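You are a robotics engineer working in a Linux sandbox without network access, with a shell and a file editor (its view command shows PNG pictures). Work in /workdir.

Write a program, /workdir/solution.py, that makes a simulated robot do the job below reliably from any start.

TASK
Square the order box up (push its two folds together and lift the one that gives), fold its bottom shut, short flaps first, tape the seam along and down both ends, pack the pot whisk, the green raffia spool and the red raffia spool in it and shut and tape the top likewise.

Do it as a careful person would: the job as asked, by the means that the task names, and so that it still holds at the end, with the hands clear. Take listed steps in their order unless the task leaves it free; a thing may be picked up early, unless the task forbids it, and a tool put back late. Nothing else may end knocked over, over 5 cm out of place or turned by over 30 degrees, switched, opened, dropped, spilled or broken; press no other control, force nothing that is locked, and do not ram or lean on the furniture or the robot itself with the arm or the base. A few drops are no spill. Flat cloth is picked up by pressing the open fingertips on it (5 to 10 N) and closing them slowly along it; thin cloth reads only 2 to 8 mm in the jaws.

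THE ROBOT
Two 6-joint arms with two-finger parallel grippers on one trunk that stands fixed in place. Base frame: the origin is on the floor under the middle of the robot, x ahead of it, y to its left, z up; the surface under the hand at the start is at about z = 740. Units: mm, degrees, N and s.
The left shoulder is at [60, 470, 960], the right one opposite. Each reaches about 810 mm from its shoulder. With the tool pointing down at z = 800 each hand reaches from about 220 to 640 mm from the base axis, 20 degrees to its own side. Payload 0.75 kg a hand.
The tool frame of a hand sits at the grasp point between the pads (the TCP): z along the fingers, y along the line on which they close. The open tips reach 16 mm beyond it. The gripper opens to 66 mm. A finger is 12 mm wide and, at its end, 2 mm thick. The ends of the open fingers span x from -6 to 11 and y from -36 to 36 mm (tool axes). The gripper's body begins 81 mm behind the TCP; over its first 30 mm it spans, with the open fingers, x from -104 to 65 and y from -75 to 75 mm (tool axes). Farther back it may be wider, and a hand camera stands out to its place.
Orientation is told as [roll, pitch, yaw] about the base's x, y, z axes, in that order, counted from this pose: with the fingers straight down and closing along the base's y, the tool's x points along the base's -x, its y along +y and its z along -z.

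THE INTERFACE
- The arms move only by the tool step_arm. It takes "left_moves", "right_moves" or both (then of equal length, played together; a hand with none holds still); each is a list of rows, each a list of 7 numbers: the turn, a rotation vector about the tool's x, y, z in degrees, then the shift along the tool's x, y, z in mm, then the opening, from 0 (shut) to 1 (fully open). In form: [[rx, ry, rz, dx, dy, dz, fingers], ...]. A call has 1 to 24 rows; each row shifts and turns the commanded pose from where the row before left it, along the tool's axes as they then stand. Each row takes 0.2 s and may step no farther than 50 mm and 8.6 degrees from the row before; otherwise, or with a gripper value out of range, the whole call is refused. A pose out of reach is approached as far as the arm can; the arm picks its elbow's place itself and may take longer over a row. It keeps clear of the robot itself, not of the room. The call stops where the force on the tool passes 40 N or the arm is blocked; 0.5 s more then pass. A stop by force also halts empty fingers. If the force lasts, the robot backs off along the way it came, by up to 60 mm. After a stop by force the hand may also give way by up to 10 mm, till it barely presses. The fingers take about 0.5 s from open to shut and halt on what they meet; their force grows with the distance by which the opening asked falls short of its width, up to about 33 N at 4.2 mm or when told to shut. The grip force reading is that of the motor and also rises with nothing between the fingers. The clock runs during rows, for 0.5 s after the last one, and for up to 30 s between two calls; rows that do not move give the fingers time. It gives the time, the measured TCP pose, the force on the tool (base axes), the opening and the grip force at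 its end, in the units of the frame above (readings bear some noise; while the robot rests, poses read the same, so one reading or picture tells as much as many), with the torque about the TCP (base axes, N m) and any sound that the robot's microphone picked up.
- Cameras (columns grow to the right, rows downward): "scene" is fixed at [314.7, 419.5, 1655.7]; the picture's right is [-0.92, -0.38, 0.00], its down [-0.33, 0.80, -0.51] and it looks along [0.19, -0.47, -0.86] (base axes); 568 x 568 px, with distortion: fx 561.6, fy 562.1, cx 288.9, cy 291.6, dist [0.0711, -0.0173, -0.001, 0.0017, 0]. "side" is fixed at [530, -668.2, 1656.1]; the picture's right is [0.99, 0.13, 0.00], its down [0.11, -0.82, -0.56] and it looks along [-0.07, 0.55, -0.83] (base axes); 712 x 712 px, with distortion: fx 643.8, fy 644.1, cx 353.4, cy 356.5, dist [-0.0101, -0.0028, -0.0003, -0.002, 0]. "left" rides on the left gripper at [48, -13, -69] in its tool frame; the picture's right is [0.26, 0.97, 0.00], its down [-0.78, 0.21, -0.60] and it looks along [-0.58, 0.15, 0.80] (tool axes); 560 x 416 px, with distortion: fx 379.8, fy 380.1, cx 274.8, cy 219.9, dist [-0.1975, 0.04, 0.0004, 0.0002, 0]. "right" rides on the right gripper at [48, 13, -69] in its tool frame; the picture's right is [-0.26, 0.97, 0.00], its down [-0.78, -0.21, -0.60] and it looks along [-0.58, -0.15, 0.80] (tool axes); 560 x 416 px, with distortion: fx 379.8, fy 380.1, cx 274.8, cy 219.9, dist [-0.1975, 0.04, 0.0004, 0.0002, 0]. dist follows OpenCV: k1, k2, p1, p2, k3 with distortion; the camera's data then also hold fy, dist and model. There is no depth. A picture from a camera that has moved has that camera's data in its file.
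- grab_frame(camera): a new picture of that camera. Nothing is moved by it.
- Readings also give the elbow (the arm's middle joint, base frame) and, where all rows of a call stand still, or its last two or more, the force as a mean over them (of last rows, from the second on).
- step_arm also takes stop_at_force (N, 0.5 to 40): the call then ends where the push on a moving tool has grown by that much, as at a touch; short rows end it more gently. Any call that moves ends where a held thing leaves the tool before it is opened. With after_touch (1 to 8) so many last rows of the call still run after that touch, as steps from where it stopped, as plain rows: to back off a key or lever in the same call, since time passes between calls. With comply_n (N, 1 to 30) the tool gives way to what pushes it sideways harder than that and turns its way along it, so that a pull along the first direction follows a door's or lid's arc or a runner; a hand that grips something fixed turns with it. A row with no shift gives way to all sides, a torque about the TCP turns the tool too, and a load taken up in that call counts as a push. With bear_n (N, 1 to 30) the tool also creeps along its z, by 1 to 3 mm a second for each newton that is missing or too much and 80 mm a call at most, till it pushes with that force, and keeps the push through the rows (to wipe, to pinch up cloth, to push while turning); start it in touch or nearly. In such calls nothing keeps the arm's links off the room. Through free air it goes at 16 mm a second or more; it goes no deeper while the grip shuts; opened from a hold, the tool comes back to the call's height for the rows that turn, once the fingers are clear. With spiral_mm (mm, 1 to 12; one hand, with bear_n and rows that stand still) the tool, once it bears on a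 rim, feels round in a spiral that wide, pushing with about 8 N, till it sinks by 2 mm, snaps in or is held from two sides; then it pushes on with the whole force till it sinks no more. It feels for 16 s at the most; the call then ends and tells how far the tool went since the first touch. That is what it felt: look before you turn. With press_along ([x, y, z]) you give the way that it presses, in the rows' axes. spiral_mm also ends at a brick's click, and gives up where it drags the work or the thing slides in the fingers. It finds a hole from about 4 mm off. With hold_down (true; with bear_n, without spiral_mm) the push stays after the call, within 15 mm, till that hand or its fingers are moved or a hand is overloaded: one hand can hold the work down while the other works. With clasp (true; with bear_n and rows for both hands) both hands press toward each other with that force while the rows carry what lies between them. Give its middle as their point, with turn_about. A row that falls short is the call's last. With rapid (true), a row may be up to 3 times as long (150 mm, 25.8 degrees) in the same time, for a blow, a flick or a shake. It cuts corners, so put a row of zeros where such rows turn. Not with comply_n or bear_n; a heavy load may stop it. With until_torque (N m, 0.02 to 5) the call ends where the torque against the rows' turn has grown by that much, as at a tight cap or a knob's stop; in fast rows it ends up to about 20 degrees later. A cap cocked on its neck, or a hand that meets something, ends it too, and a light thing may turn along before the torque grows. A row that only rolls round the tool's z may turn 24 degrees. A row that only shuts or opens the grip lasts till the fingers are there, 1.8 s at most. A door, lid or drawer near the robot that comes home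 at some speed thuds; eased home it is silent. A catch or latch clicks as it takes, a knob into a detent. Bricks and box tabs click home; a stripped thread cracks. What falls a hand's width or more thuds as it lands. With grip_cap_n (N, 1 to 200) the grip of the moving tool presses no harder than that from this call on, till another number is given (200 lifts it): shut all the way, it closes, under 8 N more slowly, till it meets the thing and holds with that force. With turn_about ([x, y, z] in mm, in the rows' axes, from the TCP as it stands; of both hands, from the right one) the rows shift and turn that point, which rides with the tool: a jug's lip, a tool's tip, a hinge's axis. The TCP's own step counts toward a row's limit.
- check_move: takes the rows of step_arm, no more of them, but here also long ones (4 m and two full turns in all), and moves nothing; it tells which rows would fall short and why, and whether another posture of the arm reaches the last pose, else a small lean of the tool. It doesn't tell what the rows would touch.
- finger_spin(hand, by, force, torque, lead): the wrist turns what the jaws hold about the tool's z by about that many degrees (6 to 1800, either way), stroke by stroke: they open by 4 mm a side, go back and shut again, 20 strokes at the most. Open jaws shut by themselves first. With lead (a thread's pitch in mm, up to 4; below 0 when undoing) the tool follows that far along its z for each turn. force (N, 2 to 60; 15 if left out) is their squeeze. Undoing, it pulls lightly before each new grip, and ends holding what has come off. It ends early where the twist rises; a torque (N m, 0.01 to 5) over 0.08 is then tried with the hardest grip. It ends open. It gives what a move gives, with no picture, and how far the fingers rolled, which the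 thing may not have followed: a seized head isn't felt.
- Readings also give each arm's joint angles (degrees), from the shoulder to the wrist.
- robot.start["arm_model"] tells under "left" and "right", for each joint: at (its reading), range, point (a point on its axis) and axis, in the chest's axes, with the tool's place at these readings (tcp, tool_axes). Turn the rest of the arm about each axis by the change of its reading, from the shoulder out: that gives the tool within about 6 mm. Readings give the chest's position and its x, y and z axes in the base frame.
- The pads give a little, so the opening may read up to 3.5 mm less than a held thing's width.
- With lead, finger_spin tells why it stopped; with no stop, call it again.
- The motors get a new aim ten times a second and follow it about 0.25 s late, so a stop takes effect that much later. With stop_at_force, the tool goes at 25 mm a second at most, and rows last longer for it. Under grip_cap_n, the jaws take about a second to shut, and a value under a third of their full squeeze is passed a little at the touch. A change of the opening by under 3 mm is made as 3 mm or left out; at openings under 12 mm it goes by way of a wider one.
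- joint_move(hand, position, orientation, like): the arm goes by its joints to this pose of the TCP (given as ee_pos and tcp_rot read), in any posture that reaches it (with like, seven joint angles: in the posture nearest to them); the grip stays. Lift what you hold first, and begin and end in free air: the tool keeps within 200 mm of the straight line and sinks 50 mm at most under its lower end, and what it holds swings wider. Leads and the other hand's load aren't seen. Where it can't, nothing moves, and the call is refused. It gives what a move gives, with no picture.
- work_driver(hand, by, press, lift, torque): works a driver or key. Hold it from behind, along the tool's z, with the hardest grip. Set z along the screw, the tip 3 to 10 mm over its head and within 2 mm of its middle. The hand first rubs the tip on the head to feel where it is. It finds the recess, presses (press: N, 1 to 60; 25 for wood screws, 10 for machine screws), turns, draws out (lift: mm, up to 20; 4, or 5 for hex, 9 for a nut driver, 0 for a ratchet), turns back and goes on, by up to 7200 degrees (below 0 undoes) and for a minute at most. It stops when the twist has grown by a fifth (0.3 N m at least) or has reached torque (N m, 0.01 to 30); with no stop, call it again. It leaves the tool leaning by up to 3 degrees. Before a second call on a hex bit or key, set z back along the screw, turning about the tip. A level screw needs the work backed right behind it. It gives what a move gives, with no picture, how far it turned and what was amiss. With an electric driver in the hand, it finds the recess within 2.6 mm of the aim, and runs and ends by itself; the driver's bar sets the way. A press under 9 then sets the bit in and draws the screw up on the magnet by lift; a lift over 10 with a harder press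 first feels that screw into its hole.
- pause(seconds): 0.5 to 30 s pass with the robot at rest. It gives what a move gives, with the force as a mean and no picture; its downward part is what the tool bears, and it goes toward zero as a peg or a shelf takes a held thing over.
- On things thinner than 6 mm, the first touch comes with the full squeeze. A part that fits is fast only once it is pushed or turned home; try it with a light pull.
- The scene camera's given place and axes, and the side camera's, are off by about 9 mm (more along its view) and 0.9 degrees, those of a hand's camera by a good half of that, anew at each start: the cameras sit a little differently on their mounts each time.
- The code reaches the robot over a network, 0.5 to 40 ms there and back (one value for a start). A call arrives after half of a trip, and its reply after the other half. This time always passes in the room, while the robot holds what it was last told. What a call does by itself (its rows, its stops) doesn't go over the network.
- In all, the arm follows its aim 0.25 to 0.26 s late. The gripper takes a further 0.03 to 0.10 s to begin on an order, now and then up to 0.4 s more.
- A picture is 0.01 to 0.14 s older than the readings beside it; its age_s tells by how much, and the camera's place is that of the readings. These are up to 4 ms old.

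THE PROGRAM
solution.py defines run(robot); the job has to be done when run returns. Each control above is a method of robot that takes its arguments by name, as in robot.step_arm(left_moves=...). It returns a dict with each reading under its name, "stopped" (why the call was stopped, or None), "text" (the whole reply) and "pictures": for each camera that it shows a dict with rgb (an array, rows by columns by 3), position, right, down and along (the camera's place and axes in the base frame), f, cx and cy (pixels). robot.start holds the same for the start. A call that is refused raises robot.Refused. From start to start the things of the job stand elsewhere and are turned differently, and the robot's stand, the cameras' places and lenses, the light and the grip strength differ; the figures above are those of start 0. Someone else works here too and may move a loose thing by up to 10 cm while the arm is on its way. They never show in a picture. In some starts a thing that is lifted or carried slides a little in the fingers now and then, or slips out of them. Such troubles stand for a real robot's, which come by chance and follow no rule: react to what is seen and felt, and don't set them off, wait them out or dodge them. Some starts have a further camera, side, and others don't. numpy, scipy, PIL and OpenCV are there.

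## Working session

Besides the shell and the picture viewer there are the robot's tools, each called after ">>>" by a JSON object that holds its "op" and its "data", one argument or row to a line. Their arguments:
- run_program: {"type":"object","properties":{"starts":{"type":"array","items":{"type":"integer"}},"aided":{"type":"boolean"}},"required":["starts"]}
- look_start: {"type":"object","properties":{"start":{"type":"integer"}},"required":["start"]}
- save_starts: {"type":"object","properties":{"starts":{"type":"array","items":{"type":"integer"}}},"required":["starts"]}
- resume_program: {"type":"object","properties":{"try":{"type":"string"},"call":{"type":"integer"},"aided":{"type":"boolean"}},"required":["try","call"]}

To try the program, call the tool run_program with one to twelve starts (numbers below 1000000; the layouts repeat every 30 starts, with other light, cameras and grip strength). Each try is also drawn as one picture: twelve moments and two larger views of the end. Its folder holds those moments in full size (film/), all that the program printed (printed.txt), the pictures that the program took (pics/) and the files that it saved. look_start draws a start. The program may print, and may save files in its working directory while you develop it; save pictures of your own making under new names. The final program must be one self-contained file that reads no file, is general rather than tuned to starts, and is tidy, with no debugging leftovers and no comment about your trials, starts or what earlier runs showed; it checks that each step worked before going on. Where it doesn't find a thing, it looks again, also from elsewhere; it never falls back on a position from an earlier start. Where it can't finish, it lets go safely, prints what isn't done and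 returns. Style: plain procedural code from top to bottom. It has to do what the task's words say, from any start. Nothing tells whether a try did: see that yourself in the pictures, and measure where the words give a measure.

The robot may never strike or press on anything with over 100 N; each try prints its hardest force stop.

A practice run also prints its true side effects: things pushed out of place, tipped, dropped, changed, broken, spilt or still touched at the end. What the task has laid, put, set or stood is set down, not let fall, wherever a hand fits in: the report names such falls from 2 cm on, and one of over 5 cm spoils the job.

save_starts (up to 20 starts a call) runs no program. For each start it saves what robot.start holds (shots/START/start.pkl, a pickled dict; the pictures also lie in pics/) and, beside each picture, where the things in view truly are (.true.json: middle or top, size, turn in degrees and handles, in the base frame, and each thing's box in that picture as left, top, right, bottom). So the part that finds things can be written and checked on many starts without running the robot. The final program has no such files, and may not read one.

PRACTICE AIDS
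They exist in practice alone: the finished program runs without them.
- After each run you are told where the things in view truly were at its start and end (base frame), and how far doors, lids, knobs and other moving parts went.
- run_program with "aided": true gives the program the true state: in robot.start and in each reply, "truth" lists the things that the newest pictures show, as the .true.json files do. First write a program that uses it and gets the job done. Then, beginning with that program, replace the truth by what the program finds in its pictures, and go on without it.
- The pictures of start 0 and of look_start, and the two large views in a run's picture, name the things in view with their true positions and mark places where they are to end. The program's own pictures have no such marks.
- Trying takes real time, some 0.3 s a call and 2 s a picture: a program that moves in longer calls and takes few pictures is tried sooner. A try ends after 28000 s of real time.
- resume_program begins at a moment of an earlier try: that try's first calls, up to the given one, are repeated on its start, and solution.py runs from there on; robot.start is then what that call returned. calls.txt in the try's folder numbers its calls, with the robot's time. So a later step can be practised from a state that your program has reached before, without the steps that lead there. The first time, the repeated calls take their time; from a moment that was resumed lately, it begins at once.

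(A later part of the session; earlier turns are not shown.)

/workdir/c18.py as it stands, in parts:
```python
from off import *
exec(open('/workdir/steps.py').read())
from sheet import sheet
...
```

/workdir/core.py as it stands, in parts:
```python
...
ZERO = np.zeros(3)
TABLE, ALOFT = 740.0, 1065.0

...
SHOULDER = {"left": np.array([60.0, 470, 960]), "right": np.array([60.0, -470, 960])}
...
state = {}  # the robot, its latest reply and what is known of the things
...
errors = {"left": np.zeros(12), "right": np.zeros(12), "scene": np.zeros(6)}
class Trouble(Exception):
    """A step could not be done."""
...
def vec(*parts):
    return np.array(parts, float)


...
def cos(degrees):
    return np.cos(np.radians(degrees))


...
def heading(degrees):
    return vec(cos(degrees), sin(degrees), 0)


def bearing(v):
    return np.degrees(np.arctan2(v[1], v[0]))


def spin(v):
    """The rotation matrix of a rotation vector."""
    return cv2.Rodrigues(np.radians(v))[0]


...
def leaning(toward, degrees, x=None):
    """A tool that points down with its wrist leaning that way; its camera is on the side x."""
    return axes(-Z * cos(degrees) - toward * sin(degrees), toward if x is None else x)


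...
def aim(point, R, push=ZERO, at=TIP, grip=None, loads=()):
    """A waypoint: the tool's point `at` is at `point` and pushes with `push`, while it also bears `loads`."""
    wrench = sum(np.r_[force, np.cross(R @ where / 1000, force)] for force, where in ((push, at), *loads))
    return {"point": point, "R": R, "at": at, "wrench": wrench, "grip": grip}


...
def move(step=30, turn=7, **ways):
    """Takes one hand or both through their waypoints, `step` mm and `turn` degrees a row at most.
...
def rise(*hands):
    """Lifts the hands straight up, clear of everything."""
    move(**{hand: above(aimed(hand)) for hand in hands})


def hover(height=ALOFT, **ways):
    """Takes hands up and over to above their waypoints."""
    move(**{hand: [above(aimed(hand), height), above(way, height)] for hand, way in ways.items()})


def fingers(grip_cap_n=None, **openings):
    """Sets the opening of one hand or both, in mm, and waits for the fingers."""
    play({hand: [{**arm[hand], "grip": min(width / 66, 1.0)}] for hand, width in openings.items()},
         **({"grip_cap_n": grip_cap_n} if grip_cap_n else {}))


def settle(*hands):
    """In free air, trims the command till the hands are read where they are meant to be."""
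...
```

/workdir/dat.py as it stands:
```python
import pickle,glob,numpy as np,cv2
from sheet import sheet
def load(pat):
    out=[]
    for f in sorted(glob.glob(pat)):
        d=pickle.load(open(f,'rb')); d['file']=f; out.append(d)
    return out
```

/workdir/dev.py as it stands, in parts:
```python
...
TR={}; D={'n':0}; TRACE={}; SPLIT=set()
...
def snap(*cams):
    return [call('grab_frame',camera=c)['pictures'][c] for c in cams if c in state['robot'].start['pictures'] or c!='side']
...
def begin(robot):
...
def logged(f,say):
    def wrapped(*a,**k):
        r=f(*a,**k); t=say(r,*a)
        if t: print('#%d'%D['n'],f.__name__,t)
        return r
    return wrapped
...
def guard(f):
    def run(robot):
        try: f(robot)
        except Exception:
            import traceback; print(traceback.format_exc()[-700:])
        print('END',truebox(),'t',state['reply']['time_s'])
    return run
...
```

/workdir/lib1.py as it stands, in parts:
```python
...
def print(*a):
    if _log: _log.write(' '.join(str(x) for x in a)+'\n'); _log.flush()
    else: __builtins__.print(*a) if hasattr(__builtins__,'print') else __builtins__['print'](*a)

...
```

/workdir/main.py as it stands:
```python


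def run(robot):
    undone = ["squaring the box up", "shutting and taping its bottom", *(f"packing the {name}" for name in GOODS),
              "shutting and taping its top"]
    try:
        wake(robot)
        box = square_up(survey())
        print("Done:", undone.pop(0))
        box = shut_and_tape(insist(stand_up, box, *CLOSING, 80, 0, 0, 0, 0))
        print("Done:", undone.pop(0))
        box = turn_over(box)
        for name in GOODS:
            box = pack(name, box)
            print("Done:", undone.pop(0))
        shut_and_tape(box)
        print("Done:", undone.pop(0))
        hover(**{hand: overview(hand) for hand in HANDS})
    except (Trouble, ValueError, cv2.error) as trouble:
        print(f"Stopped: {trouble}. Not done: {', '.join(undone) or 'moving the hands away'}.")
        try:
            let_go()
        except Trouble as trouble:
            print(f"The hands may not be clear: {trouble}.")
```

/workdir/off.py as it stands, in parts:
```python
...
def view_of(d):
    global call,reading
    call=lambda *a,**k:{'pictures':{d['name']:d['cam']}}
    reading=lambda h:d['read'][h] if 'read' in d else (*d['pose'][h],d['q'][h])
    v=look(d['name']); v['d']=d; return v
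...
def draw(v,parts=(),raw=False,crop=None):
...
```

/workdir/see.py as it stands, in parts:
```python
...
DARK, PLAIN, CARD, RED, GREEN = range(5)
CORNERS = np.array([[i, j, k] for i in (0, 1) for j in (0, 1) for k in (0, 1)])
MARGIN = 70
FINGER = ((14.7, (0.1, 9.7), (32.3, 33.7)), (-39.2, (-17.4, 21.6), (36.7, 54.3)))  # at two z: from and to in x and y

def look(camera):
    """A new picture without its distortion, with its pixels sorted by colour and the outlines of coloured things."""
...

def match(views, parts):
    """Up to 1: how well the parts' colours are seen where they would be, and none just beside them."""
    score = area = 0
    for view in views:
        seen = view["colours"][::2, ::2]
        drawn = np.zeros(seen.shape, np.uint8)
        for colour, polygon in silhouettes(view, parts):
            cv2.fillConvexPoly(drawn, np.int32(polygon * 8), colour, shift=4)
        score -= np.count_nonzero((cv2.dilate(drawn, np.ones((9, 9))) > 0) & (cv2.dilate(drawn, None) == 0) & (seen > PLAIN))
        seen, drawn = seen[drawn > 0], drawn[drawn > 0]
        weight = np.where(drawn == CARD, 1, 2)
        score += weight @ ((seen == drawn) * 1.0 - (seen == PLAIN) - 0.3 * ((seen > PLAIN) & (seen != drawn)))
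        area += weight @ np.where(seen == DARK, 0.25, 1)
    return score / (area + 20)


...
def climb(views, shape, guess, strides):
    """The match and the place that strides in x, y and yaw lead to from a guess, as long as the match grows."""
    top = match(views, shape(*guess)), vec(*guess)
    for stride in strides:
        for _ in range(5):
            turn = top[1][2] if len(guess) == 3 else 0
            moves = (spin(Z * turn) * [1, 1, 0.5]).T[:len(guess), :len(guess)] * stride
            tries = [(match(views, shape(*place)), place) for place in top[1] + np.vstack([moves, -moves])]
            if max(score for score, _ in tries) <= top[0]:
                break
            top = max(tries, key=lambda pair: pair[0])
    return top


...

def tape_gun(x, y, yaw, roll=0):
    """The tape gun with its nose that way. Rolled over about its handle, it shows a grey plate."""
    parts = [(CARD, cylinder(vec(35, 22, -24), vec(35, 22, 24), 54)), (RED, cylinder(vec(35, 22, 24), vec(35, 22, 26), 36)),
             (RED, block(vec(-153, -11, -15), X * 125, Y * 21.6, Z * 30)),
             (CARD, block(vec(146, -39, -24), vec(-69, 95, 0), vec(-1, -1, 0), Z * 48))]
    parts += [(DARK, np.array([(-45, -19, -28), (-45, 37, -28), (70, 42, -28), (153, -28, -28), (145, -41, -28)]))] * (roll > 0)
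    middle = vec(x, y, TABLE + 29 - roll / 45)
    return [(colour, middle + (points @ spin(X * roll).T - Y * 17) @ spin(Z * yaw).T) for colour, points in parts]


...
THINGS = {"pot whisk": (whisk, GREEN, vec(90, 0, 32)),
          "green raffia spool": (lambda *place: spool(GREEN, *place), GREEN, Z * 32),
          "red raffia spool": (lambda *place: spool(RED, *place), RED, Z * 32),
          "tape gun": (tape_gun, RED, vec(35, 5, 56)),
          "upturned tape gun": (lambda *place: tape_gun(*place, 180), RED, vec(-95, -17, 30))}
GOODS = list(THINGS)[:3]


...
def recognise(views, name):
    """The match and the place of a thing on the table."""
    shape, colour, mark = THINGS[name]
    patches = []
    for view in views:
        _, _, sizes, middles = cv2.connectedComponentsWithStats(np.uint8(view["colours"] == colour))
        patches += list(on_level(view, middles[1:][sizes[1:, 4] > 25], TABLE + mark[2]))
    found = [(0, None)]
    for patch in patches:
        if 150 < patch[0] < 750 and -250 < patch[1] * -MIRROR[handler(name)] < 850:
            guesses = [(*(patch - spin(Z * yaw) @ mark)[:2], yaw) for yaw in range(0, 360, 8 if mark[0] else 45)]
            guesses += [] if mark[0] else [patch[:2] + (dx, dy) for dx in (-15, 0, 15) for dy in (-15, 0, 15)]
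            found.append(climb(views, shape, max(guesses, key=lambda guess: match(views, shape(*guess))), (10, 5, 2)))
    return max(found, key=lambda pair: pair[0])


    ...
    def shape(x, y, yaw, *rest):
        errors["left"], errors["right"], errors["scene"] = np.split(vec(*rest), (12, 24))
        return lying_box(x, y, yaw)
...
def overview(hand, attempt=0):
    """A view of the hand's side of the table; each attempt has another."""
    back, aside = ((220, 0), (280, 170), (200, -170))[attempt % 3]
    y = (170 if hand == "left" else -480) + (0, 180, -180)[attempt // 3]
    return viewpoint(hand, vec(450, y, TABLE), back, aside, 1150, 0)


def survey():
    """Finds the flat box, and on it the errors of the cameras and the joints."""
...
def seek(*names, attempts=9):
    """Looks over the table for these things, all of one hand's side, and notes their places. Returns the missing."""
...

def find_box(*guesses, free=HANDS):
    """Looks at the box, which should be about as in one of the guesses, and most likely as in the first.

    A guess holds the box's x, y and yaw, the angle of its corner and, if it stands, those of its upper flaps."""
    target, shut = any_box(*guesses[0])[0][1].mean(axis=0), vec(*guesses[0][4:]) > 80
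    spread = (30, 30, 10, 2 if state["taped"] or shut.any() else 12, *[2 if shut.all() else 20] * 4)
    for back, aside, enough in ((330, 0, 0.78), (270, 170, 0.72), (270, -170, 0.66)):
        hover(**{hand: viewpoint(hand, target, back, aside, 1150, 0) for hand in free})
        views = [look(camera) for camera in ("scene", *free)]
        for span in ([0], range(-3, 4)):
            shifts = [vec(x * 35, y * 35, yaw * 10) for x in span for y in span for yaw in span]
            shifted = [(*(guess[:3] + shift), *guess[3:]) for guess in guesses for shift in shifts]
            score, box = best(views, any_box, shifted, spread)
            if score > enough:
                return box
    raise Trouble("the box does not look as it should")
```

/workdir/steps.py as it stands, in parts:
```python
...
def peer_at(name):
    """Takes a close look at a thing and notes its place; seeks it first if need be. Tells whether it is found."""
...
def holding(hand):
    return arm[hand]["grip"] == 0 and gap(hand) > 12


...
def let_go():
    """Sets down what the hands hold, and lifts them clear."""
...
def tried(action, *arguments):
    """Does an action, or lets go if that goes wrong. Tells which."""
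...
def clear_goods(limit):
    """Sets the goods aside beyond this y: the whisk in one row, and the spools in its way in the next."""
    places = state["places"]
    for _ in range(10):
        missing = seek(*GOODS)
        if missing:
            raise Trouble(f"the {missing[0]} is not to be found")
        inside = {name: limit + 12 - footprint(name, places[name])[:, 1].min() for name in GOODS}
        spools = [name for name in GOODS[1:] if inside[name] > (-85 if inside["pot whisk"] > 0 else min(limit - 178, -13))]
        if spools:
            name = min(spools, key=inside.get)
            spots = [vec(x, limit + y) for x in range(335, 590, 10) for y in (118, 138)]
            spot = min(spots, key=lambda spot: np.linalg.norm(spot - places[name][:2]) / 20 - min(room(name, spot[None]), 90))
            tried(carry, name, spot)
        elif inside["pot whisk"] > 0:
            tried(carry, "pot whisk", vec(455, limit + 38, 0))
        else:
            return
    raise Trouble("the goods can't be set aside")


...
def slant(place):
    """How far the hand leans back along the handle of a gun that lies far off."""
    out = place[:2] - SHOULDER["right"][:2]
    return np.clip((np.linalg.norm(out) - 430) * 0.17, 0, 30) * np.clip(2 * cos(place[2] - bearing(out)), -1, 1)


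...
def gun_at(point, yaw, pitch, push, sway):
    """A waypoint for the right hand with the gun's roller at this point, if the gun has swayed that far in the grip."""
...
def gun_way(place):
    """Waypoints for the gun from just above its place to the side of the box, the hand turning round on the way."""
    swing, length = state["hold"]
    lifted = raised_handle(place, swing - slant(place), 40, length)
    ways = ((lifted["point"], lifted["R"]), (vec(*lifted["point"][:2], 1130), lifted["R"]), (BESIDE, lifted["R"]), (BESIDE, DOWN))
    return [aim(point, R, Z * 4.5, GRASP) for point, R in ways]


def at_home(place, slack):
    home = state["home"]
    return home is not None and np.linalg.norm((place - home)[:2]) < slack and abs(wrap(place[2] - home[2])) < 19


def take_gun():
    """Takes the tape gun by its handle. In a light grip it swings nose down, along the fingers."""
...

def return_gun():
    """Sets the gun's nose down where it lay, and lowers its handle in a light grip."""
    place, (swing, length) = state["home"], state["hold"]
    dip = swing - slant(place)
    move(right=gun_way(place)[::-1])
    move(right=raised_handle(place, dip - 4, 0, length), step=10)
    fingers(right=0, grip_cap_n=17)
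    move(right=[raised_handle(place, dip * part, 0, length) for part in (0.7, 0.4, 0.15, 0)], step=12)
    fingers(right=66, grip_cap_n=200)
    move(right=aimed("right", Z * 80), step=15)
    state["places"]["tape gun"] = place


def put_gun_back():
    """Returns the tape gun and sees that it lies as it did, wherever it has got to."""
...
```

```bash
cd /workdir; for s in 0 1 2 3 4 5; do echo "== $s"; grep -E "^##|Trouble|left the tool|reach_for|not to be|missed|Error|stopped in" runs/115_start$s/log.txt | cut -c1-130 | uniq | head -24; done
```

```text
== 0
## home 33 ([607.0, -591.0, 769.0], 20.0, 'tilt', 0, 'handle', [525.0, -639.0, 769.0])
#42 reach_for tape  0.81 [614 -586 22] err [7 5]
## dropped 0 54 ([535.0, -673.0, 767.0], -140.0, 'tilt', 176, 'handle', [618.0, -627.0, 761.0])
#99 reach_for uptur 0.80 [562 -694 217] 
#122 reach_for tape  0.78 [641 -577 26] err [7 5]
## back 140 ([604.0, -592.0, 769.0], 22.0, 'tilt', 0, 'handle', [523.0, -643.0, 769.0])
#149 reach_for tape  0.76 [611 -586 24] err [7 6]
## dropped 2 162 ([440.0, -493.0, 770.0], 37.0, 'tilt', 1, 'handle', [376.0, -563.0, 769.0])
#175 reach_for tape  0.82 [443 -490 39] err [3 3]
## back 193 ([608.0, -587.0, 769.0], 22.0, 'tilt', 0, 'handle', [528.0, -639.0, 769.0])
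#203 reach_for tape  0.74 [614 -583 25] err [6 4]
## dropped 4 217 ([544.0, -658.0, 769.0], 23.0, 'tilt', 0, 'handle', [464.0, -710.0, 769.0])
#230 reach_for tape  0.77 [550 -654 23] err [6 4]
## back 248 ([606.0, -592.0, 769.0], 21.0, 'tilt', 0, 'handle', [525.0, -642.0, 769.0])
== 1
## home 34 ([559.0, -411.0, 769.0], -14.0, 'tilt', 0, 'handle', [464.0, -405.0, 769.0])
#42 reach_for tape  0.76 [555 -412 348] err [-4 -1]
## dropped 1 53 ([461.0, -618.0, 767.0], 144.0, 'tilt', 174, 'handle', [526.0, -687.0, 758.0])
#104 reach_for uptur 0.69 [434 -645 143] 
## back 122 ([584.0, -415.0, 769.0], -13.0, 'tilt', 0, 'handle', [489.0, -410.0, 769.0])
#130 reach_for tape  0.79 [580 -415 349] err [-4 0]
## dropped 3 144 ([509.0, -483.0, 786.0], -15.0, 'tilt', 90, 'handle', [422.0, -459.0, 758.0])
    raise Trouble("the tape gun is not back in its place")
<run_path>.Trouble: the tape gun is not back in its place
== 2
## home 33 ([422.0, -602.0, 769.0], 14.0, 'tilt', 0, 'handle', [335.0, -641.0, 769.0])
#41 reach_for tape  0.83 [419 -601 14] err [-3 1]
## dropped 2 54 ([331.0, -402.0, 776.0], 10.0, 'tilt', 174, 'handle', [237.0, -401.0, 766.0])
   #101 reach_for:754 right hand out of reach, : row 1 (row 1: the arm would meet the robot's body; short by 11.0 mm and 0.0 degre
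#101 reach_for uptur 0.77 [134 -430 187] 
take_upturned_gun: the fingers have missed the upturned tape gun
   #152 reach_for:754 right hand out of reach, : row 4 (row 4: the arm would meet the robot's body; short by 10.0 mm and 0.0 degre
#152 reach_for uptur 0.59 [126 -435 188] 
take_upturned_gun: the fingers have missed the upturned tape gun
#203 reach_for uptur 0.57 [128 -435 189] 
take_upturned_gun: the fingers have missed the upturned tape gun
#254 reach_for uptur 0.61 [134 -433 189] 
take_upturned_gun: the fingers have missed the upturned tape gun
#305 reach_for uptur 0.59 [133 -433 190] 
take_upturned_gun: the fingers have missed the upturned tape gun
    raise Trouble("the tape gun is not back in its place")
<run_path>.Trouble: the tape gun is not back in its place
== 3
## home 34 ([501.0, -443.0, 769.0], 6.0, 'tilt', 0, 'handle', [409.0, -471.0, 769.0])
#42 reach_for tape  0.79 [501 -445 7] err [0 -2]
## dropped 3 56 ([333.0, -425.0, 768.0], 40.0, 'tilt', 175, 'handle', [251.0, -473.0, 762.0])
#102 reach_for uptur 0.60 [181 -554 220] 
#146 reach_for uptur 0.80 [464 -447 11] 
## back 164 ([511.0, -427.0, 769.0], 13.0, 'tilt', 0, 'handle', [425.0, -465.0, 769.0])
#173 reach_for tape  0.81 [511 -429 15] err [0 -2]
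## dropped 0 185 ([545.0, -443.0, 772.0], 157.0, 'tilt', 3, 'handle', [638.0, -463.0, 768.0])
#199 reach_for tape  0.77 [540 -451 158] err [-5 -8]
## back 216 ([496.0, -435.0, 769.0], 14.0, 'tilt', 0, 'handle', [409.0, -474.0, 769.0])
#223 reach_for tape  0.80 [495 -437 15] err [-1 -2]
## dropped 2 236 ([329.0, -417.0, 801.0], 2.0, 'tilt', 90, 'handle', [235.0, -420.0, 813.0])
#299 reach_for uptur 0.56 [150 -393 158] 
take_upturned_gun: the upturned tape gun is not to be found
#495 reach_for uptur 0.64 [453 -447 16] 
   #503 return_gun:1149 stopped in row 5 (right hand): the force on the tool passed its limit at 42 N ; 
   #504 return_gun:1149 stopped in row 11 (right hand): the force on the tool passed its limit at 40 N ; 
   #505 return_gun:1149 stopped in row 17 (right hand): the force on the tool passed its limit at 40 N ; 
#552 reach_for uptur 0.48 [301 -539 206] 
   #557 take_upturned_gun:1140 heard: thud | stopped in row 2 (right hand): the held thing left the tool; 
#609 reach_for uptur 0.64 [239 -358 161] 
    raise Trouble("the tape gun is not back in its place")
<run_path>.Trouble: the tape gun is not back in its place
== 4
## home 34 ([563.0, -440.0, 769.0], -5.0, 'tilt', 0, 'handle', [468.0, -449.0, 769.0])
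#42 reach_for tape  0.76 [564 -437 357] err [1 3]
## dropped 4 56 ([538.0, -476.0, 769.0], 5.0, 'tilt', 0, 'handle', [446.0, -501.0, 769.0])
#69 reach_for tape  0.75 [538 -474 6] err [-0 2]
## back 87 ([565.0, -444.0, 769.0], -11.0, 'tilt', 0, 'handle', [470.0, -443.0, 769.0])
#94 reach_for tape  0.76 [568 -442 351] err [3 2]
## dropped 1 105 ([545.0, -405.0, 769.0], -156.0, 'tilt', 0, 'handle', [624.0, -352.0, 769.0])
#118 reach_for tape  0.79 [544 -411 206] err [-1 -6]
## back 135 ([560.0, -444.0, 769.0], -11.0, 'tilt', 0, 'handle', [464.0, -443.0, 769.0])
#143 reach_for tape  0.73 [562 -442 351] err [2 2]
## dropped 3 157 ([425.0, -221.0, 780.0], 28.0, 'tilt', 176, 'handle', [334.0, -249.0, 774.0])
take_upturned_gun: the upturned tape gun is not to be found
take_gun: the tape gun is not to be found
    raise Trouble("the tape gun is not back in its place")
<run_path>.Trouble: the tape gun is not back in its place
== 5
## home 33 ([532.0, -633.0, 769.0], 34.0, 'tilt', 0, 'handle', [464.0, -700.0, 769.0])
#42 reach_for tape  0.78 [533 -631 35] err [1 2]
## dropped 0 54 ([533.0, -669.0, 789.0], 126.0, 'tilt', 90, 'handle', [587.0, -745.0, 772.0])
take_upturned_gun: the upturned tape gun is not to be found
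    raise Trouble("the tape gun is not back in its place")
<run_path>.Trouble: the tape gun is not back in its place
```

```bash
cd /workdir; cat > ed3.py <<'EOF'
def sub(fn, a, b):
    s=open(fn).read(); assert s.count(a)==1,(fn,a,s.count(a)); open(fn,'w').write(s.replace(a,b))
sub('see.py','''def match(views, parts):
    """Up to 1: how well the parts' colours are seen where they would be, and none just beside them."""
''','''def match(views, parts, doubt=20):
    """Up to 1: how well the parts' colours are seen where they would be, and none just beside them.

    The greater the doubt, the more it counts how much of them is seen."""
''')
sub('see.py','return score / (area + 20)','return score / (area + doubt)')
sub('see.py','''def tape_gun(x, y, yaw, roll=0):
    """The tape gun with its nose that way. Rolled over about its handle, it shows a grey plate."""
''','''def tape_gun(x, y, yaw, roll=0, pitch=0, high=29):
    """The tape gun with its nose that way. Rolled over about its handle, it shows a grey plate."""
''')
sub('see.py','''(145, -41, -28)]))] * (roll > 0)
    middle = vec(x, y, TABLE + 29 - roll / 45)
    return [(colour, middle + (points @ spin(X * roll).T - Y * 17) @ spin(Z * yaw).T) for colour, points in parts]
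''','''(145, -41, -28)]))] * (roll != 0)
    middle, R = vec(x, y, TABLE + high) - heading(yaw + 90) * 17, spin(Z * yaw) @ spin(-Y * pitch) @ spin(X * roll)
    return [(colour, middle + points @ R.T) for colour, points in parts]
''')
sub('see.py','''          "upturned tape gun": (lambda *place: tape_gun(*place, 180), RED, vec(-95, -17, 30))}
GOODS = list(THINGS)[:3]
''','''          "upturned tape gun": (lambda *place: tape_gun(*place, 180, 0, 25), RED, vec(-95, -17, 30)),
          "tape gun on its lower edge": (lambda *place: tape_gun(*place, 90, 7), RED, vec(-92, -17, 22)),
          "tape gun on its upper edge": (lambda *place: tape_gun(*place, -90, 21, 65), RED, vec(-88, -17, 35))}
GOODS, GUN_POSES = list(THINGS)[:3], list(THINGS)[3:]
''')
sub('see.py','''            found.append(climb(views, shape, max(guesses, key=lambda guess: match(views, shape(*guess))), (10, 5, 2)))
''','''            likeliest = max(guesses, key=lambda guess: match(views, shape(*guess), 20 if name in GOODS else WARY))
            found.append(climb(views, shape, likeliest, (10, 5, 2)))
''')
sub('see.py','MARGIN = 70\n','MARGIN, WARY = 70, 5000\n')
EOF
python3 ed3.py; cat > c42.py <<'EOF'
from off import *
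import pickle,glob,re
def load(f):
    d=pickle.load(open(f,'rb')); state.update(d['state']); errors.update(d['errors']); return view_of(d)
ims=[]
for s in range(6):
    log=open(f'runs/115_start{s}/log.txt').read(); F={int(f.split('/')[-1][:3]):f for f in glob.glob(f'runs/115_start{s}/data/*right.pkl')}
    for m in re.finditer(r"## dropped (\d) (\d+) \(\[(.*?)\], (\S+), 'tilt', (\d+)",log):
        n=int(m[2]); V=[load(F[k]) for k in sorted(F) if k>n][:9]; V=[v for v in V if v['d']['tag'].startswith('seek')]
        if len(V)<3: V=V[:1]
        for views in ([V[:3]] if len(V)<3 else [V[:2],V[:3]]):
            t=time.process_time(); R=[recognise(views,k) for k in GUN_POSES]
            W=[0 if r[1] is None else match(views,THINGS[k][0](*r[1]),WARY) for k,r in zip(GUN_POSES,R)]; b=int(np.argmax(W))
            print(s,n,m[3],m[4],'t'+m[5],len(views),'|',' '.join('%.2f/%.2f'%(r[0],w) for r,w in zip(R,W)),'->',b,R[b][1],'%.0fs'%(time.process_time()-t))
        if m[5]=='90' and R[b][1] is not None: ims.append(np.hstack([cv2.resize(draw(v,THINGS[GUN_POSES[b]][0](*R[b][1]),raw=True,crop=30),(300,300)) for v in V[:3]]))
cv2.imwrite('v/a.png',np.vstack(ims))
EOF
python3 c42.py
```

```text
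0 54 535.0, -673.0, 767.0 -140.0 t176 2 | 0.19/0.11 0.69/0.32 0.25/0.12 0.22/0.10 -> 1 [ 560.6 -700.5  225. ] 2s
0 54 535.0, -673.0, 767.0 -140.0 t176 3 | 0.18/0.11 0.63/0.35 0.19/0.11 0.20/0.10 -> 1 [ 560.4 -700.2  224. ] 3s
0 162 440.0, -493.0, 770.0 37.0 t1 1 | 0.82/0.43 0.19/0.06 0.48/0.21 0.42/0.21 -> 0 [ 444.3 -489.    40. ] 1s
0 217 544.0, -658.0, 769.0 23.0 t0 1 | 0.80/0.35 0.22/0.06 0.22/0.07 0.38/0.14 -> 0 [ 546.9 -652.9   23. ] 1s
1 53 461.0, -618.0, 767.0 144.0 t174 2 | 0.00/0.00 0.42/0.15 0.00/0.00 0.00/0.00 -> 1 [ 436.1 -652.2  144. ] 1s
1 53 461.0, -618.0, 767.0 144.0 t174 3 | 0.00/0.00 0.33/0.15 0.00/0.00 0.00/0.00 -> 1 [ 437.1 -649.2  145. ] 3s
1 144 509.0, -483.0, 786.0 -15.0 t90 2 | 0.11/0.07 0.31/0.13 0.83/0.45 0.43/0.26 -> 2 [ 510.2 -470.6  345. ] 2s
1 144 509.0, -483.0, 786.0 -15.0 t90 3 | 0.17/0.12 0.29/0.15 0.79/0.50 0.39/0.27 -> 2 [ 510.2 -470.6  345. ] 4s
2 54 331.0, -402.0, 776.0 10.0 t174 2 | 0.00/0.00 0.51/0.21 0.17/0.11 0.34/0.23 -> 3 [ 284.1 -349.4   27. ] 2s
2 54 331.0, -402.0, 776.0 10.0 t174 3 | 0.00/0.00 0.55/0.29 0.23/0.14 0.34/0.25 -> 1 [ 122.7 -442.1  192. ] 3s
3 56 333.0, -425.0, 768.0 40.0 t175 2 | 0.00/0.00 0.56/0.27 0.36/0.19 0.28/0.15 -> 1 [ 175.2 -551.   217. ] 2s
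3 56 333.0, -425.0, 768.0 40.0 t175 3 | 0.00/0.00 0.62/0.39 0.43/0.27 0.32/0.20 -> 1 [ 314.4 -403.8   38. ] 3s
3 185 545.0, -443.0, 772.0 157.0 t3 1 | 0.78/0.38 0.35/0.10 0.56/0.26 0.30/0.15 -> 0 [ 541.4 -452.5  158.5] 1s
3 236 329.0, -417.0, 801.0 2.0 t90 2 | 0.18/0.13 0.48/0.21 0.53/0.34 0.69/0.47 -> 3 [ 325.1 -406.9    5.5] 1s
3 236 329.0, -417.0, 801.0 2.0 t90 3 | 0.00/0.00 0.15/0.08 0.11/0.08 0.49/0.36 -> 3 [ 325.  -405.9  364. ] 4s
4 56 538.0, -476.0, 769.0 5.0 t0 1 | 0.82/0.39 0.26/0.07 0.35/0.13 0.19/0.08 -> 0 [ 538. -476.    6.] 1s
4 105 545.0, -405.0, 769.0 -156.0 t0 1 | 0.82/0.37 0.28/0.07 0.39/0.17 0.22/0.07 -> 0 [ 544.2 -410.3  205.5] 1s
4 157 425.0, -221.0, 780.0 28.0 t176 2 | 0.33/0.21 0.52/0.26 0.42/0.21 0.36/0.19 -> 1 [ 418.4 -186.1   26.5] 1s
4 157 425.0, -221.0, 780.0 28.0 t176 3 | 0.25/0.17 0.49/0.26 0.20/0.13 0.21/0.13 -> 1 [ 417. -186.   27.] 2s
5 54 533.0, -669.0, 789.0 126.0 t90 2 | 0.05/0.02 0.02/0.01 0.40/0.15 0.65/0.23 -> 3 [ 520.2 -680.5  127. ] 1s
5 54 533.0, -669.0, 789.0 126.0 t90 3 | 0.00/0.00 0.00/0.00 0.27/0.12 0.51/0.22 -> 3 [ 520.3 -681.8  126. ] 4s
```

View /workdir/v/a.png

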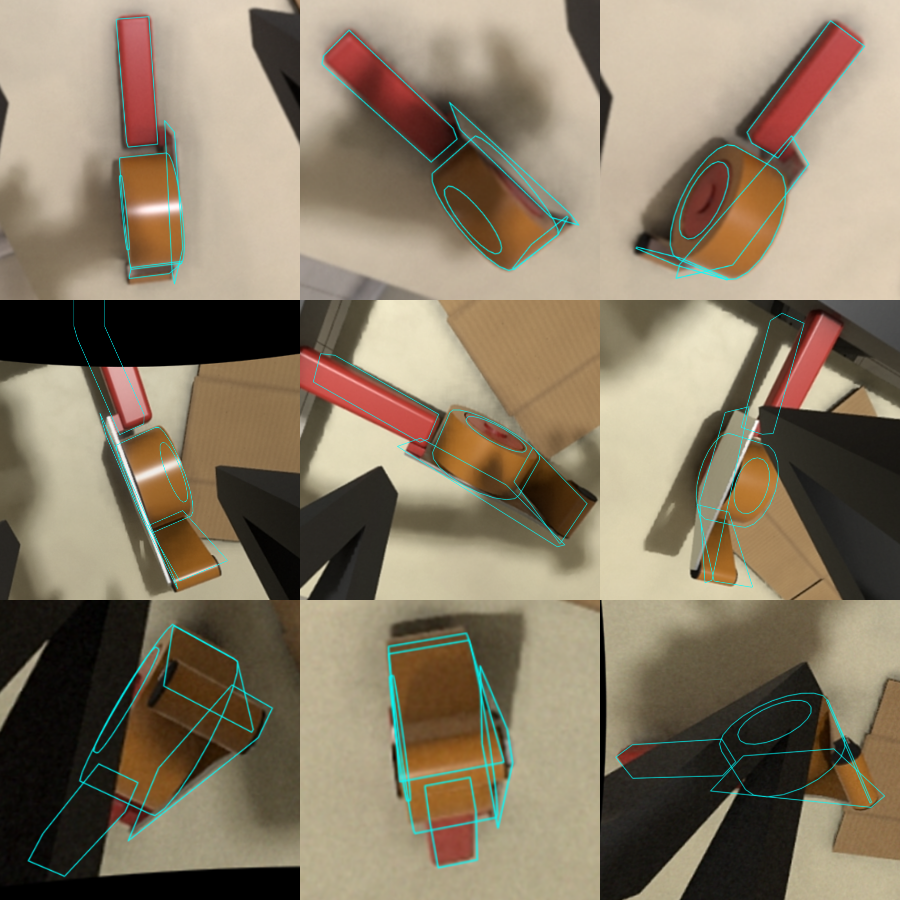

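```bash
cd /workdir; cat > ed4.py <<'EOF'
def sub(fn, a, b):
    s=open(fn).read(); assert s.count(a)==1,(fn,a,s.count(a)); open(fn,'w').write(s.replace(a,b))
sub('see.py','''            likeliest = max(guesses, key=lambda guess: match(views, shape(*guess), 20 if name in GOODS else WARY))
''','''            likeliest = max(guesses, key=lambda guess: (guess[0] > TABLE_EDGE, match(views, shape(*guess), doubt)))
''')
sub('see.py','''    found = [(0, None)]
    for patch in patches:''','''    found, doubt = [(0, None)], 20 if name in GOODS else WARY
    for patch in patches:''')
sub('core.py','TABLE, ALOFT = 740.0, 1065.0','TABLE, TABLE_EDGE, ALOFT = 740.0, 240.0, 1065.0')
sub('see.py','''def find_box(*guesses''','''def seek_gun():
    """Looks from several sides for a tape gun that has fallen, and notes its place. Tells in which pose it lies."""
    views = []
    for attempt in range(9):
        hover(right=overview("right", attempt))
        views = views[-2:] + [look("right")]
        found = {name: recognise(views, name) for name in GUN_POSES if attempt}
        scores = {name: match(views, THINGS[name][0](*place), WARY) for name, (score, place) in found.items() if score > 0.45}
        if max(scores.values(), default=0) > 0.2:
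            name = max(scores, key=scores.get)
            state["places"][name] = found[name][1]
            return name
    raise Trouble("the tape gun is not to be found")


def find_box(*guesses''')
sub('steps.py','''    """How far the hand leans back along the handle of a gun that lies far off."""
    out = place[:2] - SHOULDER["right"][:2]
    return np.clip((np.linalg.norm(out) - 430) * 0.17, 0, 30) * np.clip(2 * cos(place[2] - bearing(out)), -1, 1)
''','''    """How far the hand leans along the gun's handle: back if the gun lies far off, and outward if it lies close."""
    out = place[:2] - SHOULDER["right"][:2]
    lean = np.interp(np.linalg.norm(out), (260, 350, 430, 606), (-18, 0, 0, 30))
    return lean * np.clip(2 * cos(place[2] - bearing(out)), -1, 1)
''')
sub('steps.py','''def return_gun():''','''def topple_gun(name):
    """Tips a gun that has fallen on an edge over with a fingertip: onto its plate, unless that is away from its place."""
    place = state["places"].pop(name)
    plate = heading(place[2] + (90 if name == "tape gun on its lower edge" else -90))
    way = plate if plate[:2] @ (state["home"] - place)[:2] > -60 else -plate
    top = vec(*place[:2], TABLE + 88) + spin(Z * place[2]) @ vec(36, -17, 0)
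    R = leaning(heading(bearing(SHOULDER["right"] - top)), slant(vec(*top[:2], bearing(top - SHOULDER["right"]))))
    hover(right=aim(top - way * 75, R, grip=0))
    move(right=aim(top - way * 75, R), step=20)
    settle("right")
    move(right=aim(top + way * 55, R), step=8)
    rise("right")


def return_gun():''')
sub('steps.py','''    for _ in range(5):
        if holding("right"):
            tried(return_gun)
        found = state["borrowed"] and (peer_at("tape gun") or peer_at("tape gun"))
        state["borrowed"] &= not (found and at_home(state["places"]["tape gun"], 26))
        if not state["borrowed"]:
            return
        tried(take_gun if found else take_upturned_gun)
    raise''','''    places = state["places"]
    for _ in range(7):
        if holding("right"):
            tried(return_gun)
        if not state["borrowed"]:
            return
        name = "tape gun" if "tape gun" in places and peer_at("tape gun") else seek_gun()
        if name == "tape gun" and at_home(places[name], 26):
            state["borrowed"] = False
            return
        if name in ("tape gun", "upturned tape gun"):
            tried(take_gun if name == "tape gun" else take_upturned_gun)
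        else:
            tried(topple_gun, name)
    raise''')
EOF
python3 ed4.py; python3 c42.py | cut -c1-150 | grep -E "^(2|3) "
cat > e1.py <<'EOF'
def gunnow(tag):
    TR.pop('red tape gun',0)
    for k in (0,1,2,6,3):
        hover(right=overview('right',k)); snap('right')
        if 'red tape gun' in TR: break
    g=TR.get('red tape gun'); print('##',tag,D['n'],g and (g['centre'],g['yaw'],'tilt',g['tilt'],'handle',g['handles'][0]))
def tg():
    g=TR.get('red tape gun'); return g and (g['centre'],g['yaw'],g['tilt'])
seek_gun=logged(seek_gun,lambda r:'%s %s %s'%(r,state['places'][r],tg()))
recognise=recognise.__closure__[0].cell_contents
_c2=call
def call(c,**k):
    if D['n']>330: raise SystemError('enough')
    return _c2(c,**k)
def job(robot):
    begin(robot); box=survey(); state['box']=box; seek('tape gun'); st=int(os.getcwd().split('start')[-1]); gunnow('home')
    for k in range(4):
        if D['n']>200: break
        take_gun(); W=gun_way(state['home']); kind=(st+k*2)%4
        if st==5 and k==0: move(right=gun_at(vec(400,-470,915),-48,95,ZERO,0))
        elif kind==0: move(right=gun_at(vec(440,-480,915),-48,95,ZERO,0))
        elif kind==2: move(right=W[2])
        elif kind==3: move(right=[W[2],W[1]])
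        fingers(right=66); call('pause',seconds=1.5); let_go(); print('## dropped',kind,D['n'])
        put_gun_back(); print('## back',D['n'],tg())
run=guard(job)
EOF
./mk see.py steps.py main.py dev.py e1.py; python3 -c "
exec(open('/workdir/solution.py').read()); print(recognise, seek_gun)"
```

```text
2 54 331.0, -402.0, 776.0 10.0 t174 2 | 0.00/0.00 0.43/0.22 0.17/0.11 0.34/0.23 -> 3 [ 284.1 -349.4   27. ] 2s
2 54 331.0, -402.0, 776.0 10.0 t174 3 | 0.00/0.00 0.52/0.33 0.16/0.12 0.34/0.25 -> 1 [ 327.7 -375.3    6.5] 4s
3 56 333.0, -425.0, 768.0 40.0 t175 2 | 0.00/0.00 0.60/0.32 0.13/0.09 0.27/0.20 -> 1 [ 313.7 -403.6   38. ] 2s
3 56 333.0, -425.0, 768.0 40.0 t175 3 | 0.00/0.00 0.62/0.39 0.09/0.07 0.25/0.19 -> 1 [ 314.4 -403.8   38. ] 4s
3 185 545.0, -443.0, 772.0 157.0 t3 1 | 0.78/0.38 0.35/0.10 0.56/0.26 0.30/0.15 -> 0 [ 541.4 -452.5  158.5] 1s
3 236 329.0, -417.0, 801.0 2.0 t90 2 | 0.18/0.13 0.29/0.15 0.53/0.34 0.69/0.47 -> 3 [ 325.1 -406.9    5.5] 1s
3 236 329.0, -417.0, 801.0 2.0 t90 3 | 0.00/0.00 0.05/0.03 0.11/0.08 0.49/0.36 -> 3 [ 325.  -405.9  364. ] 4s
<function recognise at 0x7fdb25ba7d80> <function logged.<locals>.wrapped at 0x7fdb25baff60>
```

```bash
cd /workdir; python3 - <<'EOF'
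import glob,json
out=[]
for s in range(30):
    T={}
    for f in glob.glob(f'shots/{s}/pics/*.true.json'):
        d=json.load(open(f)); d=d if isinstance(d,list) else d.get('things',d.get('truth'))
        for t in d: T[t['name']]=t
    if 'order box' in T: out.append((s,int(T['order box']['centre'][1]),T.get('red tape gun',{}).get('centre',[0,0])[:2]))
print(sorted(out,key=lambda o:-o[1])[:14])
EOF
```

```text
[(1, 24, [0, 0]), (28, -47, [0, 0]), (4, -71, [0, 0]), (6, -85, [0, 0]), (17, -85, [0, 0]), (26, -87, [0, 0]), (19, -88, [0, 0]), (14, -99, [0, 0]), (3, -102, [0, 0]), (20, -106, [0, 0]), (18, -108, [0, 0]), (7, -122, [0, 0]), (23, -129, [0, 0]), (10, -135, [0, 0])]
```

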